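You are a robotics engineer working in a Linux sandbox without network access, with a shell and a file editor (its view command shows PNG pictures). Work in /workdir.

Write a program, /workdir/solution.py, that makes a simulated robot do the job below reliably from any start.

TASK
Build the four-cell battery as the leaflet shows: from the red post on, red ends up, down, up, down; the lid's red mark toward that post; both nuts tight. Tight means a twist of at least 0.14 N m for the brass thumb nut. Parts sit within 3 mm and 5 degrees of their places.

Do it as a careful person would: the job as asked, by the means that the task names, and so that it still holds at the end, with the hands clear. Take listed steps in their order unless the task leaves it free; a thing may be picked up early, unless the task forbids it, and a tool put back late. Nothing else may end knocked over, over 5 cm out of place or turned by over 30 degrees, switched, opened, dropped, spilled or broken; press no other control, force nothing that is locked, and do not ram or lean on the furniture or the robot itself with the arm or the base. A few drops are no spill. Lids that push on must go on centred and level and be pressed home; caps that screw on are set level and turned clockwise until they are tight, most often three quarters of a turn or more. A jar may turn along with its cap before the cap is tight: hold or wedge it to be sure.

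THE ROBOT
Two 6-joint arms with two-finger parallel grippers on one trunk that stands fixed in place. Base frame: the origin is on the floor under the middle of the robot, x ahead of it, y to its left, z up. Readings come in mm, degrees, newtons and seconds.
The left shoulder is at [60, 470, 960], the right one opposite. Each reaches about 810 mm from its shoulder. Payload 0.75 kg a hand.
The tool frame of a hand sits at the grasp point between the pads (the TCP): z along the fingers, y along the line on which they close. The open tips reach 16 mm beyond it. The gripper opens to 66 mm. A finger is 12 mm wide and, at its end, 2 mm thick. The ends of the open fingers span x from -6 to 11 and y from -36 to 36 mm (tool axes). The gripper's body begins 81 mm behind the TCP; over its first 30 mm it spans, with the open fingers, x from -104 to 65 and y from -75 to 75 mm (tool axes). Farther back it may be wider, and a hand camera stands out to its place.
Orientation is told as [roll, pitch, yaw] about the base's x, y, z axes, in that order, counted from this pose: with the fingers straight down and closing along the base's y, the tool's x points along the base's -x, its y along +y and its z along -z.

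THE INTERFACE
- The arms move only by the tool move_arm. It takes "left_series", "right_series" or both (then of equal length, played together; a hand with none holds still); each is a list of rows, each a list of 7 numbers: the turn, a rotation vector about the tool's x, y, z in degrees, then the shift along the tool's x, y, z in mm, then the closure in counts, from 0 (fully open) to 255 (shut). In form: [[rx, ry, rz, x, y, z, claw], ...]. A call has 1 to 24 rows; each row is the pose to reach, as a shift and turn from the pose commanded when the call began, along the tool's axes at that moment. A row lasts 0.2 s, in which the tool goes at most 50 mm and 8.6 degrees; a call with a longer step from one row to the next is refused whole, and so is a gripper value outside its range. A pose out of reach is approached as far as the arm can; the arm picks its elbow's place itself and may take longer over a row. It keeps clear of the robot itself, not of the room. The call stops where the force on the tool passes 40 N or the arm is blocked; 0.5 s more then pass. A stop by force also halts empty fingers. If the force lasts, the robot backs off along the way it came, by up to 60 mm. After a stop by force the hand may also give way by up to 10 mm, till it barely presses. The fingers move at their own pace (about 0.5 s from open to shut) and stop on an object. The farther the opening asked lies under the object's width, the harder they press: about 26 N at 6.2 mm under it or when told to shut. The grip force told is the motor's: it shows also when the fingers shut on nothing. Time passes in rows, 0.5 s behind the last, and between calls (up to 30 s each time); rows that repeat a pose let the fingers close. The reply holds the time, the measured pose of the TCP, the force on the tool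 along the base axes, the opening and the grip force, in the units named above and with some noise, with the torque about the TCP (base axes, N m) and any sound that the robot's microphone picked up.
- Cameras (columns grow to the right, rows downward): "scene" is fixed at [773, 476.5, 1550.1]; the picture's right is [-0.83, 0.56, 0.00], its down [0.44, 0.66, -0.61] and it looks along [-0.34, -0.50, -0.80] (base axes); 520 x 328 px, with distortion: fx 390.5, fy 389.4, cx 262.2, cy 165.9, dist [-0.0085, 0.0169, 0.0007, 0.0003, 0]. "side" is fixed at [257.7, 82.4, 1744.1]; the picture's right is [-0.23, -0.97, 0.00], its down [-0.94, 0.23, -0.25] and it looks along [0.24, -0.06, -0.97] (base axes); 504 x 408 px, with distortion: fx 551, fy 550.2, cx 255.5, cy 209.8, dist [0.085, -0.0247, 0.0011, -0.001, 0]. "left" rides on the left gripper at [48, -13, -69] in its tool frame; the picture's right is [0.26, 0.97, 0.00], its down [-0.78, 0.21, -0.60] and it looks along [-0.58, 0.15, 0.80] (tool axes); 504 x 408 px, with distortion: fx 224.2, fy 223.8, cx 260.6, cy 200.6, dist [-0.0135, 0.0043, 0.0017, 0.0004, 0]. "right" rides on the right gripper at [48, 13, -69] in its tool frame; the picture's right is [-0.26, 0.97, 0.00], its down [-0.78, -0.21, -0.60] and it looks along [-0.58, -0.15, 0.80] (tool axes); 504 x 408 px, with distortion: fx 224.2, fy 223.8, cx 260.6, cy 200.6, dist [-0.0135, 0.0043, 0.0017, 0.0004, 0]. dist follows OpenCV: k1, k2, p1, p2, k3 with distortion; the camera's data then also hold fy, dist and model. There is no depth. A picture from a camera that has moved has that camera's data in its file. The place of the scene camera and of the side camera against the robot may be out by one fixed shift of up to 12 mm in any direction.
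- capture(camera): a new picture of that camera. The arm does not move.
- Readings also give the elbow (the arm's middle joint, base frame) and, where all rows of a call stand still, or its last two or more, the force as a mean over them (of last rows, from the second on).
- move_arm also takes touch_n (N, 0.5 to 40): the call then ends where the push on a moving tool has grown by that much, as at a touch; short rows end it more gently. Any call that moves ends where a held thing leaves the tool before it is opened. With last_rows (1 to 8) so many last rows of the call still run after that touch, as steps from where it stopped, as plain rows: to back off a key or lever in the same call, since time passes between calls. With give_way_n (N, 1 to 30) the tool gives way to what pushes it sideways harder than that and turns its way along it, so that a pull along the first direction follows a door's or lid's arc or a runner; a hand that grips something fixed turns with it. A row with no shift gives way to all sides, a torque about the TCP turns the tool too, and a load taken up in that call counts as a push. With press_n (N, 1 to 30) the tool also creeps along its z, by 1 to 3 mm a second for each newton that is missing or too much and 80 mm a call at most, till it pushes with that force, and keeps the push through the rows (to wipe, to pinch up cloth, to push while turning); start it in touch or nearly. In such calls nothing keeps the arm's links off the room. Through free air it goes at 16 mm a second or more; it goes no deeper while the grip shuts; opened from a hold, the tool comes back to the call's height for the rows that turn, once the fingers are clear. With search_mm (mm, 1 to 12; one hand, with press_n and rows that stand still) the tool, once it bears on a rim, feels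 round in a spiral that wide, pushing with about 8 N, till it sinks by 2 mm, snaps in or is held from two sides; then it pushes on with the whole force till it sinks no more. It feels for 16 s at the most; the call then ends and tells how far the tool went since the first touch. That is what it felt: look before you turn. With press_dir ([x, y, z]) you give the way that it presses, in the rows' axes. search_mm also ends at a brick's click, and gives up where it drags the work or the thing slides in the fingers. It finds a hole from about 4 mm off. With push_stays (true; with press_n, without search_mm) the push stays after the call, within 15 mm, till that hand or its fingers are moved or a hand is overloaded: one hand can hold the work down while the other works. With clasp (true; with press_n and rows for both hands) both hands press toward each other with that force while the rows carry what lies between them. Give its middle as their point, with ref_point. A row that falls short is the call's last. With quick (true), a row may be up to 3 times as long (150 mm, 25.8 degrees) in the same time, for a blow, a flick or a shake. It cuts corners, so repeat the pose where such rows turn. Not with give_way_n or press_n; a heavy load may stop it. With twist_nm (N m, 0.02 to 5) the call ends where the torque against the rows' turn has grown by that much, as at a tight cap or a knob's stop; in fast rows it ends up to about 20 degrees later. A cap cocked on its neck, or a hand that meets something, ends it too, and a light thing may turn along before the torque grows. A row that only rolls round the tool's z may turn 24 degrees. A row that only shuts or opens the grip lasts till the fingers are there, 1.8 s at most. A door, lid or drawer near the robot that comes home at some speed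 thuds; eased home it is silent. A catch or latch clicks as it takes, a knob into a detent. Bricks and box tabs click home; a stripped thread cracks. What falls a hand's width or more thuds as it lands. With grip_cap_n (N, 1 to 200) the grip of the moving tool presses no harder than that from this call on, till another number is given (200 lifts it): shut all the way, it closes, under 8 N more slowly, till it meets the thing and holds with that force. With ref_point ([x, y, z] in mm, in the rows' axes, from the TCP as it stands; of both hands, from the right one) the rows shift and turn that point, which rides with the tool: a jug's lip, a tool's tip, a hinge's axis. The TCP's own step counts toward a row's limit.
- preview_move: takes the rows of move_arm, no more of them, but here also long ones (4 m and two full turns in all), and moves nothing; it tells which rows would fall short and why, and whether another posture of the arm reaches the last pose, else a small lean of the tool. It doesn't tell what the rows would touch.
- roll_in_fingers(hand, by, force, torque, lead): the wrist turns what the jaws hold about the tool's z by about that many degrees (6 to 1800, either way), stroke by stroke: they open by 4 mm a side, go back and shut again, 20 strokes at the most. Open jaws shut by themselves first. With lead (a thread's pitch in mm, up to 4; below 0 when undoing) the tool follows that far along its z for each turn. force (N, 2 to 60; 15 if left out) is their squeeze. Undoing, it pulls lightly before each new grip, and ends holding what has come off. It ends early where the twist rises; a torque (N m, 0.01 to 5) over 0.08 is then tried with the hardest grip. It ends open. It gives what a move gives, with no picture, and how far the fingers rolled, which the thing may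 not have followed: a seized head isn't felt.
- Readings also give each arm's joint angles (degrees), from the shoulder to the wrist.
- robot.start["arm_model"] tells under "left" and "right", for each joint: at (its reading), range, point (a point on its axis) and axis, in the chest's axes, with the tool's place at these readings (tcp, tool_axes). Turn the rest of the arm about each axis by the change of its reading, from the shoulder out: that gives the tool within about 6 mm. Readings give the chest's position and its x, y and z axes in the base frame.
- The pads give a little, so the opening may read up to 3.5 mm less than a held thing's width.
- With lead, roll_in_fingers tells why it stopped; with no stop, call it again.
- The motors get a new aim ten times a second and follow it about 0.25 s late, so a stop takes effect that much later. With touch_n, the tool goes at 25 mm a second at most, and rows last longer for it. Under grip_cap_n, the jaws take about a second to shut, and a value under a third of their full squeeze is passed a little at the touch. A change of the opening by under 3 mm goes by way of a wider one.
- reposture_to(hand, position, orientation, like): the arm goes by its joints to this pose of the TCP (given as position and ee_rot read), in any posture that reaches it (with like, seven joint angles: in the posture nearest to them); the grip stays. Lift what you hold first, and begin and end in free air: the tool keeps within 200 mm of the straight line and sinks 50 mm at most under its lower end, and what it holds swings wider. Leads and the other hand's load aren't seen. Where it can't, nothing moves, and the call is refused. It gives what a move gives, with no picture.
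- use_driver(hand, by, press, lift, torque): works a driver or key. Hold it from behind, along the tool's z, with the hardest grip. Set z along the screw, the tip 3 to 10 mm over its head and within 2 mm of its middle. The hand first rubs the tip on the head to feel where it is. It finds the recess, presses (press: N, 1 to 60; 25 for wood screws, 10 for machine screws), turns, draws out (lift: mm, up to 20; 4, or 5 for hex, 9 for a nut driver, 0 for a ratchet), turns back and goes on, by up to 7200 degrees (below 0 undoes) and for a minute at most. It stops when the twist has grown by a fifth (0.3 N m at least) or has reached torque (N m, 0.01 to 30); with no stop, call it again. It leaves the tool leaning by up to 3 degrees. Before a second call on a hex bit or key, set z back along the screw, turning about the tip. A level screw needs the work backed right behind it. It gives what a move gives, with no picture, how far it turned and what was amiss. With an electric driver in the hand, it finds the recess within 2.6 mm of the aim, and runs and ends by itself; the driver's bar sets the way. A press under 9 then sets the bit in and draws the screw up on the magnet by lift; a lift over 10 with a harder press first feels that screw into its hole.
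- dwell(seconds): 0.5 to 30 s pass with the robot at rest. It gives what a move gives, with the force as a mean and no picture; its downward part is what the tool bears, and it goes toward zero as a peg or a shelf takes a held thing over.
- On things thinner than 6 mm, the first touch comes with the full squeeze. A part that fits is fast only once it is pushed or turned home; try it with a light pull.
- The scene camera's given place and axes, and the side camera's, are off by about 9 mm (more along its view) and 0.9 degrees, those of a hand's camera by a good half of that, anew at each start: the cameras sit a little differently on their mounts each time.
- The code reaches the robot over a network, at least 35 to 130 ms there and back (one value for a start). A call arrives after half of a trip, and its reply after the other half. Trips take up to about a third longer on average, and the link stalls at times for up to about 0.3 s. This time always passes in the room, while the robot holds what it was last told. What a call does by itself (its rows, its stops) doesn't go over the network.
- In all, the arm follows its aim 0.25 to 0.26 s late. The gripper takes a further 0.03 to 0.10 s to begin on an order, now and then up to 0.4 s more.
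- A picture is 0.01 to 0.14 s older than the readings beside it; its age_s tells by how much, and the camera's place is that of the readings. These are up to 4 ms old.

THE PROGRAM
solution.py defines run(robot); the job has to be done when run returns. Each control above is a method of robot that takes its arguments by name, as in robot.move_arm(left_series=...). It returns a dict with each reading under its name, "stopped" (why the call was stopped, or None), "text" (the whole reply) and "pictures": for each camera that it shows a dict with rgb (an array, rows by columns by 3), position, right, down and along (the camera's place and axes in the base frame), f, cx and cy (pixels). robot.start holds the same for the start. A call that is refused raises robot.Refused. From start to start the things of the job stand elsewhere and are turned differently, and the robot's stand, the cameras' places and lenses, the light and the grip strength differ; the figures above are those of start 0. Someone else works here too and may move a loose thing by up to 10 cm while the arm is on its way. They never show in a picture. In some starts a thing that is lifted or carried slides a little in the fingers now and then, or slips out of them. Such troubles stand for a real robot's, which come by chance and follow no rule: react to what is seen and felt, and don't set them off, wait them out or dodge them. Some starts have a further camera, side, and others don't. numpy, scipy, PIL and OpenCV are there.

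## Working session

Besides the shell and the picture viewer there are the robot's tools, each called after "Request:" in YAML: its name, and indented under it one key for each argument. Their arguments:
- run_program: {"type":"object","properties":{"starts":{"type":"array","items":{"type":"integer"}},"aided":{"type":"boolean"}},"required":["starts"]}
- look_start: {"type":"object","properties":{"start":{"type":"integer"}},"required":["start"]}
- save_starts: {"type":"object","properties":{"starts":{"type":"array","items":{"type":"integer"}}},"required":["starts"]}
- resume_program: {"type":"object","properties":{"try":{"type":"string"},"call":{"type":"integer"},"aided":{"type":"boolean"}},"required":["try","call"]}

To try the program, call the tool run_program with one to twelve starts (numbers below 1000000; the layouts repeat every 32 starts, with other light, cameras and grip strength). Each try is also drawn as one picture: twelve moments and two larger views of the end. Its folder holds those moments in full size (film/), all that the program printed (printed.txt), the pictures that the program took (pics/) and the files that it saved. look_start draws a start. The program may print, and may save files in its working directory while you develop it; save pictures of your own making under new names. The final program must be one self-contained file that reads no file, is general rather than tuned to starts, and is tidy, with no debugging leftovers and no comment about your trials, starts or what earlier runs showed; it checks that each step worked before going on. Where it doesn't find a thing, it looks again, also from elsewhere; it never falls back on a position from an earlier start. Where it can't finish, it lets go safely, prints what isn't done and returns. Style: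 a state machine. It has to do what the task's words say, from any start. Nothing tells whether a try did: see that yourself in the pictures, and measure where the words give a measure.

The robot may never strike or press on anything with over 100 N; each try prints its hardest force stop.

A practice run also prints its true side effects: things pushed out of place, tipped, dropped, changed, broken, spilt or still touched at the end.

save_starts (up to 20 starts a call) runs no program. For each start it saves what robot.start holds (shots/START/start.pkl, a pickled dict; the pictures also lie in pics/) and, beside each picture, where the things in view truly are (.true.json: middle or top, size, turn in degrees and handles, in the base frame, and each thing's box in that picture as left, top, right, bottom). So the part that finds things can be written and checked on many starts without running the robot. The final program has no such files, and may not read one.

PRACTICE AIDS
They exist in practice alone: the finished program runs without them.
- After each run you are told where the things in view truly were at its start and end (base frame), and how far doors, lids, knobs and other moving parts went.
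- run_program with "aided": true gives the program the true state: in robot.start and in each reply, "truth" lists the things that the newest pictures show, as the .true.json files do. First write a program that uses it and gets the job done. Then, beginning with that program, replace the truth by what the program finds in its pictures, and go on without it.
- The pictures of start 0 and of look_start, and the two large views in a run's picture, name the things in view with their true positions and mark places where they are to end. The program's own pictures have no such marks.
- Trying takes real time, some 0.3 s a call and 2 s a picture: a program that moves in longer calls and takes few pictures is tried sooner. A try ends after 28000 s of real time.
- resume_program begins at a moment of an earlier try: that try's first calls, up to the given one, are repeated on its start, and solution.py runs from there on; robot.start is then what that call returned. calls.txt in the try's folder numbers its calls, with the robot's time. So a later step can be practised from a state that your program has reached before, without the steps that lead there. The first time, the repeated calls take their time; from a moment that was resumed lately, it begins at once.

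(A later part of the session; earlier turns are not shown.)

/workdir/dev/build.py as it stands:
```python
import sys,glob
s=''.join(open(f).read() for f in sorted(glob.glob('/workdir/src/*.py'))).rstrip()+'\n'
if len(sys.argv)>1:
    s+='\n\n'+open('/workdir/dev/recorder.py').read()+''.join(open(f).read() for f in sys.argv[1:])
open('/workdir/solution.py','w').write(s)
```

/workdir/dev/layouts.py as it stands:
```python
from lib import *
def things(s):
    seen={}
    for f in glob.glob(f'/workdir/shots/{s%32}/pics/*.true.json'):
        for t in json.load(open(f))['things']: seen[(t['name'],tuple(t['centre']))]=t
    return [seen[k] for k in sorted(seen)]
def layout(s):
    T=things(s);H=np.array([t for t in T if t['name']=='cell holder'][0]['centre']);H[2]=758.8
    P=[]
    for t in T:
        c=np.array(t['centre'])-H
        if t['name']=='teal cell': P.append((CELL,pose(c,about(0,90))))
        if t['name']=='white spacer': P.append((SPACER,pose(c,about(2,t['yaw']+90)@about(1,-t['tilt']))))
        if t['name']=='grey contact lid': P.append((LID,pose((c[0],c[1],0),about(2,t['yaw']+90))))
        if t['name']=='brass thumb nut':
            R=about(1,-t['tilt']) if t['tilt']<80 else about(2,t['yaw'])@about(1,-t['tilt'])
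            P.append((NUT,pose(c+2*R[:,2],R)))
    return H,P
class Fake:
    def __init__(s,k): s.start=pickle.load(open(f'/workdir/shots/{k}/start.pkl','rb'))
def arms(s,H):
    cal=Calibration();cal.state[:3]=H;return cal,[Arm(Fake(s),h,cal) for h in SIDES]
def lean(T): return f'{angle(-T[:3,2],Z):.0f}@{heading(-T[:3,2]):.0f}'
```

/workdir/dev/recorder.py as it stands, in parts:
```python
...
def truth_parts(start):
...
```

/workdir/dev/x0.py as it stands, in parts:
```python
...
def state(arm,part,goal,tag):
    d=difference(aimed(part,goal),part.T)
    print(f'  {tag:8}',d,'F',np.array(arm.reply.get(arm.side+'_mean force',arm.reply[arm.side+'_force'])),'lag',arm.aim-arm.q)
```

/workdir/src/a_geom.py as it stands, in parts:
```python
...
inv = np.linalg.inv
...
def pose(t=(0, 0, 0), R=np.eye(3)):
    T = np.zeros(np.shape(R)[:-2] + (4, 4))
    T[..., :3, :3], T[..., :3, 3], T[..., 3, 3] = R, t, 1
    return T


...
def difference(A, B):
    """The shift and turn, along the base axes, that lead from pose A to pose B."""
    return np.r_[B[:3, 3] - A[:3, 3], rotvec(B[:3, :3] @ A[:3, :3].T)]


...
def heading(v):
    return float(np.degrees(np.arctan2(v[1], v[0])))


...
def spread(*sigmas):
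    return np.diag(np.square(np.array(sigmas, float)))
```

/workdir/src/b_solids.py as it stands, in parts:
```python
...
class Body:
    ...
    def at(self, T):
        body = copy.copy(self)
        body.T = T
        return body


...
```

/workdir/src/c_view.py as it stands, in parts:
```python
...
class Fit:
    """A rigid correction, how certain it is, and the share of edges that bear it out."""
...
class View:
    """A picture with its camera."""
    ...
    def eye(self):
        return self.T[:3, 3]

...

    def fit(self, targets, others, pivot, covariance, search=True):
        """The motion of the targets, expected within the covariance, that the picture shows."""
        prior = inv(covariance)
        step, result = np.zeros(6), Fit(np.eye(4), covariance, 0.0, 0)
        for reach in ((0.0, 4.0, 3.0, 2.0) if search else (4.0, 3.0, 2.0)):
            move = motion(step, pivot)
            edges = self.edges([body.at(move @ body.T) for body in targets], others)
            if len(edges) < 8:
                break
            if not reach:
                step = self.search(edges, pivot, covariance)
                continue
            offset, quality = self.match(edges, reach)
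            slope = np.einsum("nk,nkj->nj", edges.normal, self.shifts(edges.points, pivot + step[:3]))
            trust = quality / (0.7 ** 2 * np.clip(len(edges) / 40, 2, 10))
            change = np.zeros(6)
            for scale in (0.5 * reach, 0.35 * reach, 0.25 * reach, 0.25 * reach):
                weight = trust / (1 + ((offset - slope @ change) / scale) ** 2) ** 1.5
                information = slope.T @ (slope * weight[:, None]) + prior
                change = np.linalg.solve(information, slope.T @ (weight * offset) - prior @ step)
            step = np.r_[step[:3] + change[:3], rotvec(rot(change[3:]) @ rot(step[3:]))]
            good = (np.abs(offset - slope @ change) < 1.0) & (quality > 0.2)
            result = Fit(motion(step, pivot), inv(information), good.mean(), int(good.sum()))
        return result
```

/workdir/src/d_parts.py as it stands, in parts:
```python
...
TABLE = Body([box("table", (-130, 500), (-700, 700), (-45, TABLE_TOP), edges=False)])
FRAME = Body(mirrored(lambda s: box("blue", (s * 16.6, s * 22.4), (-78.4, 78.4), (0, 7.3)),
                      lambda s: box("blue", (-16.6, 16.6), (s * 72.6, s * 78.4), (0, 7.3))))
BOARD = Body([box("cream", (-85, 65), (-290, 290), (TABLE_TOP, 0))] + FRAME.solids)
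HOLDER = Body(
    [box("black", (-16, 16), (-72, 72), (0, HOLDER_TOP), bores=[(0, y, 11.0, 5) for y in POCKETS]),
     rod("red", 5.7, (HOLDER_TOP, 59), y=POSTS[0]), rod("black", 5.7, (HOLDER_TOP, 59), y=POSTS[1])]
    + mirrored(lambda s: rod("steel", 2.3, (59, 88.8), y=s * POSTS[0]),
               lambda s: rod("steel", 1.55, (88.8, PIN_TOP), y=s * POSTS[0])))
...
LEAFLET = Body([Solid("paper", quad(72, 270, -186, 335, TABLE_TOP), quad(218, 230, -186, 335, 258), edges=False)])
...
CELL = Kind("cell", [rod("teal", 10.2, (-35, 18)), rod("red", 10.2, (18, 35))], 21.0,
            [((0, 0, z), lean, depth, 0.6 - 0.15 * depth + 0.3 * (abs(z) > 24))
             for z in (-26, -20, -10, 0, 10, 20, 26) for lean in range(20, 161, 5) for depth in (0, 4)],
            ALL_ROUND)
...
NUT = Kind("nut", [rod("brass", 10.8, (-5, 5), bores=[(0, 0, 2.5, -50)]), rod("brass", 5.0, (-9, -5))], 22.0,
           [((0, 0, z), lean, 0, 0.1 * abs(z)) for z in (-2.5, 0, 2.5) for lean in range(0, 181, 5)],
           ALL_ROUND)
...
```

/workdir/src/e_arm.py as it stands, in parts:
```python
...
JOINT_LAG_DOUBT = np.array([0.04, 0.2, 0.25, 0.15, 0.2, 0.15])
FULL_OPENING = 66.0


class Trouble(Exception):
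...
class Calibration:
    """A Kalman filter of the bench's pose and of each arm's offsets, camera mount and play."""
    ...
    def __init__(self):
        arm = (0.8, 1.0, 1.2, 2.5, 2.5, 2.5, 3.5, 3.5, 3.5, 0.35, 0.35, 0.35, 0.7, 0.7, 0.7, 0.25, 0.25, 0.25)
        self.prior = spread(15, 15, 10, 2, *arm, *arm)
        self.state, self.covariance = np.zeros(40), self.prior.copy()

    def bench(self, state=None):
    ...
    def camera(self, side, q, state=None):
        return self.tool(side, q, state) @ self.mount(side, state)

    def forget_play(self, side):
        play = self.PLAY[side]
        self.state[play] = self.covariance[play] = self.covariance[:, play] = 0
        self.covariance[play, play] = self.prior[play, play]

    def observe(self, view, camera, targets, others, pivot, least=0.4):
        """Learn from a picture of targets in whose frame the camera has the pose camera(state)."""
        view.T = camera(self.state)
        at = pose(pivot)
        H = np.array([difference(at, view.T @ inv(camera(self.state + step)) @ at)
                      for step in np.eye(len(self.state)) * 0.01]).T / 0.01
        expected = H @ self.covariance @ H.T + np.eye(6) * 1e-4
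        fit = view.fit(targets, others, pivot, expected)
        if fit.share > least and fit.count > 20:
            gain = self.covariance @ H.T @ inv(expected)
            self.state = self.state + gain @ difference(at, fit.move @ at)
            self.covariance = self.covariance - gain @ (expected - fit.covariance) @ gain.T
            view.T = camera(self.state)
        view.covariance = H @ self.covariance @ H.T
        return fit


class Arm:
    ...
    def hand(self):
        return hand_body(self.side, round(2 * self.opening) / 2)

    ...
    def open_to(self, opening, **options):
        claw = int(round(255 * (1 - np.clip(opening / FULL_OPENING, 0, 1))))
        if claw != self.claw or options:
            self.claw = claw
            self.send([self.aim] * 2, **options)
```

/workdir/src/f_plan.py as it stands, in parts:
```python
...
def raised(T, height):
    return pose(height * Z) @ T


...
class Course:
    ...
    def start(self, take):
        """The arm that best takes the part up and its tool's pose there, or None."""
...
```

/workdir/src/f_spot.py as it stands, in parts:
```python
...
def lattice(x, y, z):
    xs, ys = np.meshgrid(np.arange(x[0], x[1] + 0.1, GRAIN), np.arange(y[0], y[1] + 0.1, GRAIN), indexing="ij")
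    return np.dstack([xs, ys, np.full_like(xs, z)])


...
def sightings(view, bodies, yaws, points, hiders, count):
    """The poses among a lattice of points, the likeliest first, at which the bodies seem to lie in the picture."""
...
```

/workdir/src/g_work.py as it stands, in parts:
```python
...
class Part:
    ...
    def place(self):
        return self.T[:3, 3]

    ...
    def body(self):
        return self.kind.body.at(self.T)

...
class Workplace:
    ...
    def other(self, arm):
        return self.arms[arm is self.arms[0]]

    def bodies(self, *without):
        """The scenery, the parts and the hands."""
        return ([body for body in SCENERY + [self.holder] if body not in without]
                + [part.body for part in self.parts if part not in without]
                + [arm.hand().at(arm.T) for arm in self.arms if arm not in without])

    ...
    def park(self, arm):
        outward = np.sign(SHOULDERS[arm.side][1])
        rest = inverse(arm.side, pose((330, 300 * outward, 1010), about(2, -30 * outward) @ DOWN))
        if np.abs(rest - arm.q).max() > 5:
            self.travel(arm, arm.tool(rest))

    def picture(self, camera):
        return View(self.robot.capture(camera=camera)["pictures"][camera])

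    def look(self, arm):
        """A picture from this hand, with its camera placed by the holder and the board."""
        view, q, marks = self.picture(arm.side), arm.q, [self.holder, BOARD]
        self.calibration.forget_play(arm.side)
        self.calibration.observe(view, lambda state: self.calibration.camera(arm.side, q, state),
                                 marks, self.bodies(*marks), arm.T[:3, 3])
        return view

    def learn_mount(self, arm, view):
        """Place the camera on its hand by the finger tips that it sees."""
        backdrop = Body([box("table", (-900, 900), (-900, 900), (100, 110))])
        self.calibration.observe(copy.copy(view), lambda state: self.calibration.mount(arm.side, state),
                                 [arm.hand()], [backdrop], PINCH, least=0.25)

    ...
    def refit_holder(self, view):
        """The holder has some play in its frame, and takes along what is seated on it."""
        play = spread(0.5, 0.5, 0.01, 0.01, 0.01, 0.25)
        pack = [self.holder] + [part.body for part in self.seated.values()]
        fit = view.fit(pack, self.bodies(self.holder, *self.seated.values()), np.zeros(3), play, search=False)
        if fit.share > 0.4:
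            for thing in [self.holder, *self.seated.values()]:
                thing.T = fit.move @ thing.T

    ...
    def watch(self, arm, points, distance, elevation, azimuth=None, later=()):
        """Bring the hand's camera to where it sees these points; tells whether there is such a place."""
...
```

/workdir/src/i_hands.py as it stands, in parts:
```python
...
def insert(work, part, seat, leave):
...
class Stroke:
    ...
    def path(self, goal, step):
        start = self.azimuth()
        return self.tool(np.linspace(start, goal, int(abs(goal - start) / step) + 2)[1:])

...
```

View /workdir/start0/pics/000_side.png

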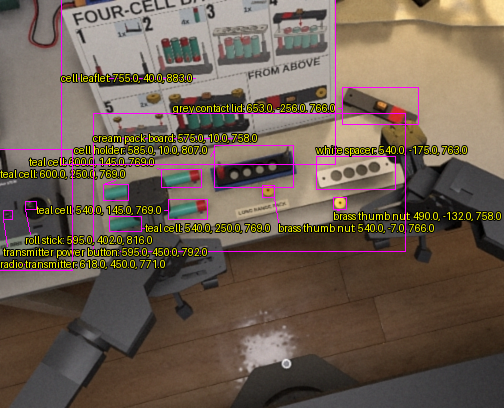

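```bash
cd /workdir; python3 - <<'E'
import re
def sub(f,a,b,n=1):
    s=open(f).read();assert s.count(a)>=1,(f,a);open(f,'w').write(s.replace(a,b) if n==0 else s.replace(a,b,n))
sub('src/c_view.py','''    def fit(self, targets, others, pivot, covariance, search=True):
        """The motion of the targets, expected within the covariance, that the picture shows."""
        prior = inv(covariance)
        step, result = np.zeros(6), Fit(np.eye(4), covariance, 0.0, 0)
        for reach in ((0.0, 4.0, 3.0, 2.0) if search else (4.0, 3.0, 2.0)):
''','''    def fit(self, targets, others, pivot, covariance, guess=None):
        """The motion of the targets, expected within the covariance, that the picture shows.

        It is searched for, unless a guess at it is given.
        """
        prior, result = inv(covariance), Fit(np.eye(4), covariance, 0.0, 0)
        step = np.zeros(6) if guess is None else difference(pose(pivot), guess @ pose(pivot))
        for reach in ((0.0, 4.0, 3.0, 2.0) if guess is None else (4.0, 3.0, 2.0)):
''')
sub('src/g_work.py','np.zeros(3), play, search=False)','np.zeros(3), play, np.eye(4))')
sub('src/e_arm.py','pivot, least=0.4):','pivot, least=0.4, guess=None):')
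sub('src/e_arm.py','fit = view.fit(targets, others, pivot, expected)','fit = view.fit(targets, others, pivot, expected, guess)')
sub('src/e_arm.py','''        self.prior = spread(15, 15, 10, 2, *arm, *arm)
        self.state, self.covariance = np.zeros(40), self.prior.copy()
''','''        self.prior = spread(20, 20, 10, 2, *arm, *arm)
        self.state, self.covariance = np.r_[WORK_AREA, np.zeros(37)], self.prior.copy()
''')
sub('src/e_arm.py','FULL_OPENING = 66.0\n','FULL_OPENING = 66.0\nWORK_AREA = (520.0, 0.0, 760.0)\n')
sub('src/g_work.py','''    def look(self, arm):
        """A picture from this hand, with its camera placed by the holder and the board."""
        view, q, marks = self.picture(arm.side), arm.q, [self.holder, BOARD]
        self.calibration.forget_play(arm.side)
        self.calibration.observe(view, lambda state: self.calibration.camera(arm.side, q, state),
                                 marks, self.bodies(*marks), arm.T[:3, 3])
        return view
''','''    def seek_bench(self, view):
        """The pose at which the picture has the bench, if it shows it anywhere."""
        hands, best = [arm.hand().at(arm.T) for arm in self.arms], (0.45, None)
        for _, T in sightings(view, [FRAME, HOLDER], range(-20, 21, 5), lattice((-240, 240), (-340, 340), 10), hands, 3):
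            T = raised(T, -10)
            fit = view.fit([HOLDER.at(T), BOARD.at(T)], [TABLE.at(T), LEAFLET.at(T)] + hands, T[:3, 3],
                           spread(5, 5, 5, 1.8, 1.8, 2.5))
            if fit.share > best[0] and fit.count > 40:
                best = (fit.share, fit.move @ T)
        return best[1]

    def place_bench(self, camera):
        """Place the bench roughly by this camera as it is told; tells whether its picture shows the bench."""
        view, bench = self.picture(camera), self.calibration.bench()
        view.T = inv(bench) @ view.told
        T = self.seek_bench(view)
        if T is not None:
            self.calibration.state[Calibration.BENCH] = [*(bench @ T)[:3, 3], heading((bench @ T)[:3, 0])]
        return T is not None

    def look(self, arm, afresh=False):
        """A picture from this hand, with its camera placed by the holder and the board."""
        view, q, marks = self.picture(arm.side), arm.q, [self.holder, BOARD]
        self.calibration.forget_play(arm.side)
        view.T = self.calibration.camera(arm.side, q)
        fit = self.calibration.observe(view, lambda state: self.calibration.camera(arm.side, q, state), marks,
                                       self.bodies(*marks), arm.T[:3, 3], guess=self.seek_bench(view) if afresh else None)
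        view.share = fit.share
        return view
''')
E
cat > dev/s1.py <<'E'
def corners(x,y,z=0): return np.array([(a,b,z) for a in np.linspace(*x,3) for b in np.linspace(*y,5)])
def main(robot):
    W=Workplace(robot);H,P=truth_parts(robot.start);V=[]
    def keep(tag,a,v):
        V.append(dict(tag=tag,cam=a.side,call=len(robot.log)-1,T=v.T.copy(),cov=v.covariance,hands=[(b.side,b.opening,b.T) for b in W.arms],share=v.share));print(tag,a.side,f'{v.share:.2f}',W.calibration.state[:4]-[*H,0]);_pickle.dump(V,open('views.pkl','wb'));return v
    for a in W.arms: W.park(a)
    for c in [c for c in('left','right','side','scene') if c in robot.start['pictures']]:
        W.calibration.state[:4]=[*WORK_AREA,0];print(c,W.place_bench(c),W.calibration.state[:4]-[*H,0])
    for a in W.arms:
        s=1 if a.side=='left' else -1
        W.watch(a,corners((-120,70),(-s*60,s*290)),270,65);W.learn_mount(a,keep('over',a,W.look(a,True)))
        a.open_to(30);W.learn_mount(a,W.look(a))
        W.watch(a,corners((-22,22),(-78,78)),170,50);W.learn_mount(a,keep('holder',a,W.look(a)))
        a.open_to(66);W.watch(a,corners((-120,70),(s*60,s*320)),230,80);keep('over2',a,W.look(a))
        W.park(a)
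    for p in P:
        if p.kind is CELL and p is not [q for q in P if q.kind is CELL][0]: continue
        a=W.arms[int(p.place[1]<0)];W.park(W.other(a));pts=p.body.points[::7]@p.T[:3,:3].T+p.place
        if p.kind is NUT:
            W.watch(a,pts,120,40);v=keep('nut',a,W.look(a));W.watch(a,pts,120,40,heading(v.eye-p.place)+np.sign(p.place[1])*80);keep('nut2',a,W.look(a))
        else: W.watch(a,pts,160,55);keep(p.kind.name,a,W.look(a))
    for a in W.arms: W.park(a)
E
python3 dev/build.py dev/s1.py; python3 - <<'E'
import sys;sys.path.insert(0,'/workdir/dev')
from layouts import *
for s in (0,5,26,31):
    H,P=layout(s);W=Workplace(Fake(s));W.picture=lambda c:View(W.robot.start['pictures'][c]);t=time.time();print(s,W.place_bench('scene'),W.calibration.state[:4]-[*H,0],time.time()-t)
E
```

```text
0 True [14.02  9.22 -0.71  0.73] 0.37070631980895996
5 True [16.44 -3.17  0.71  0.59] 0.370847225189209
26 True [ -3.33 -12.58   0.75   2.24] 0.3498692512512207
31 True [-6.63  0.51 -7.33  1.14] 0.35845065116882324
```

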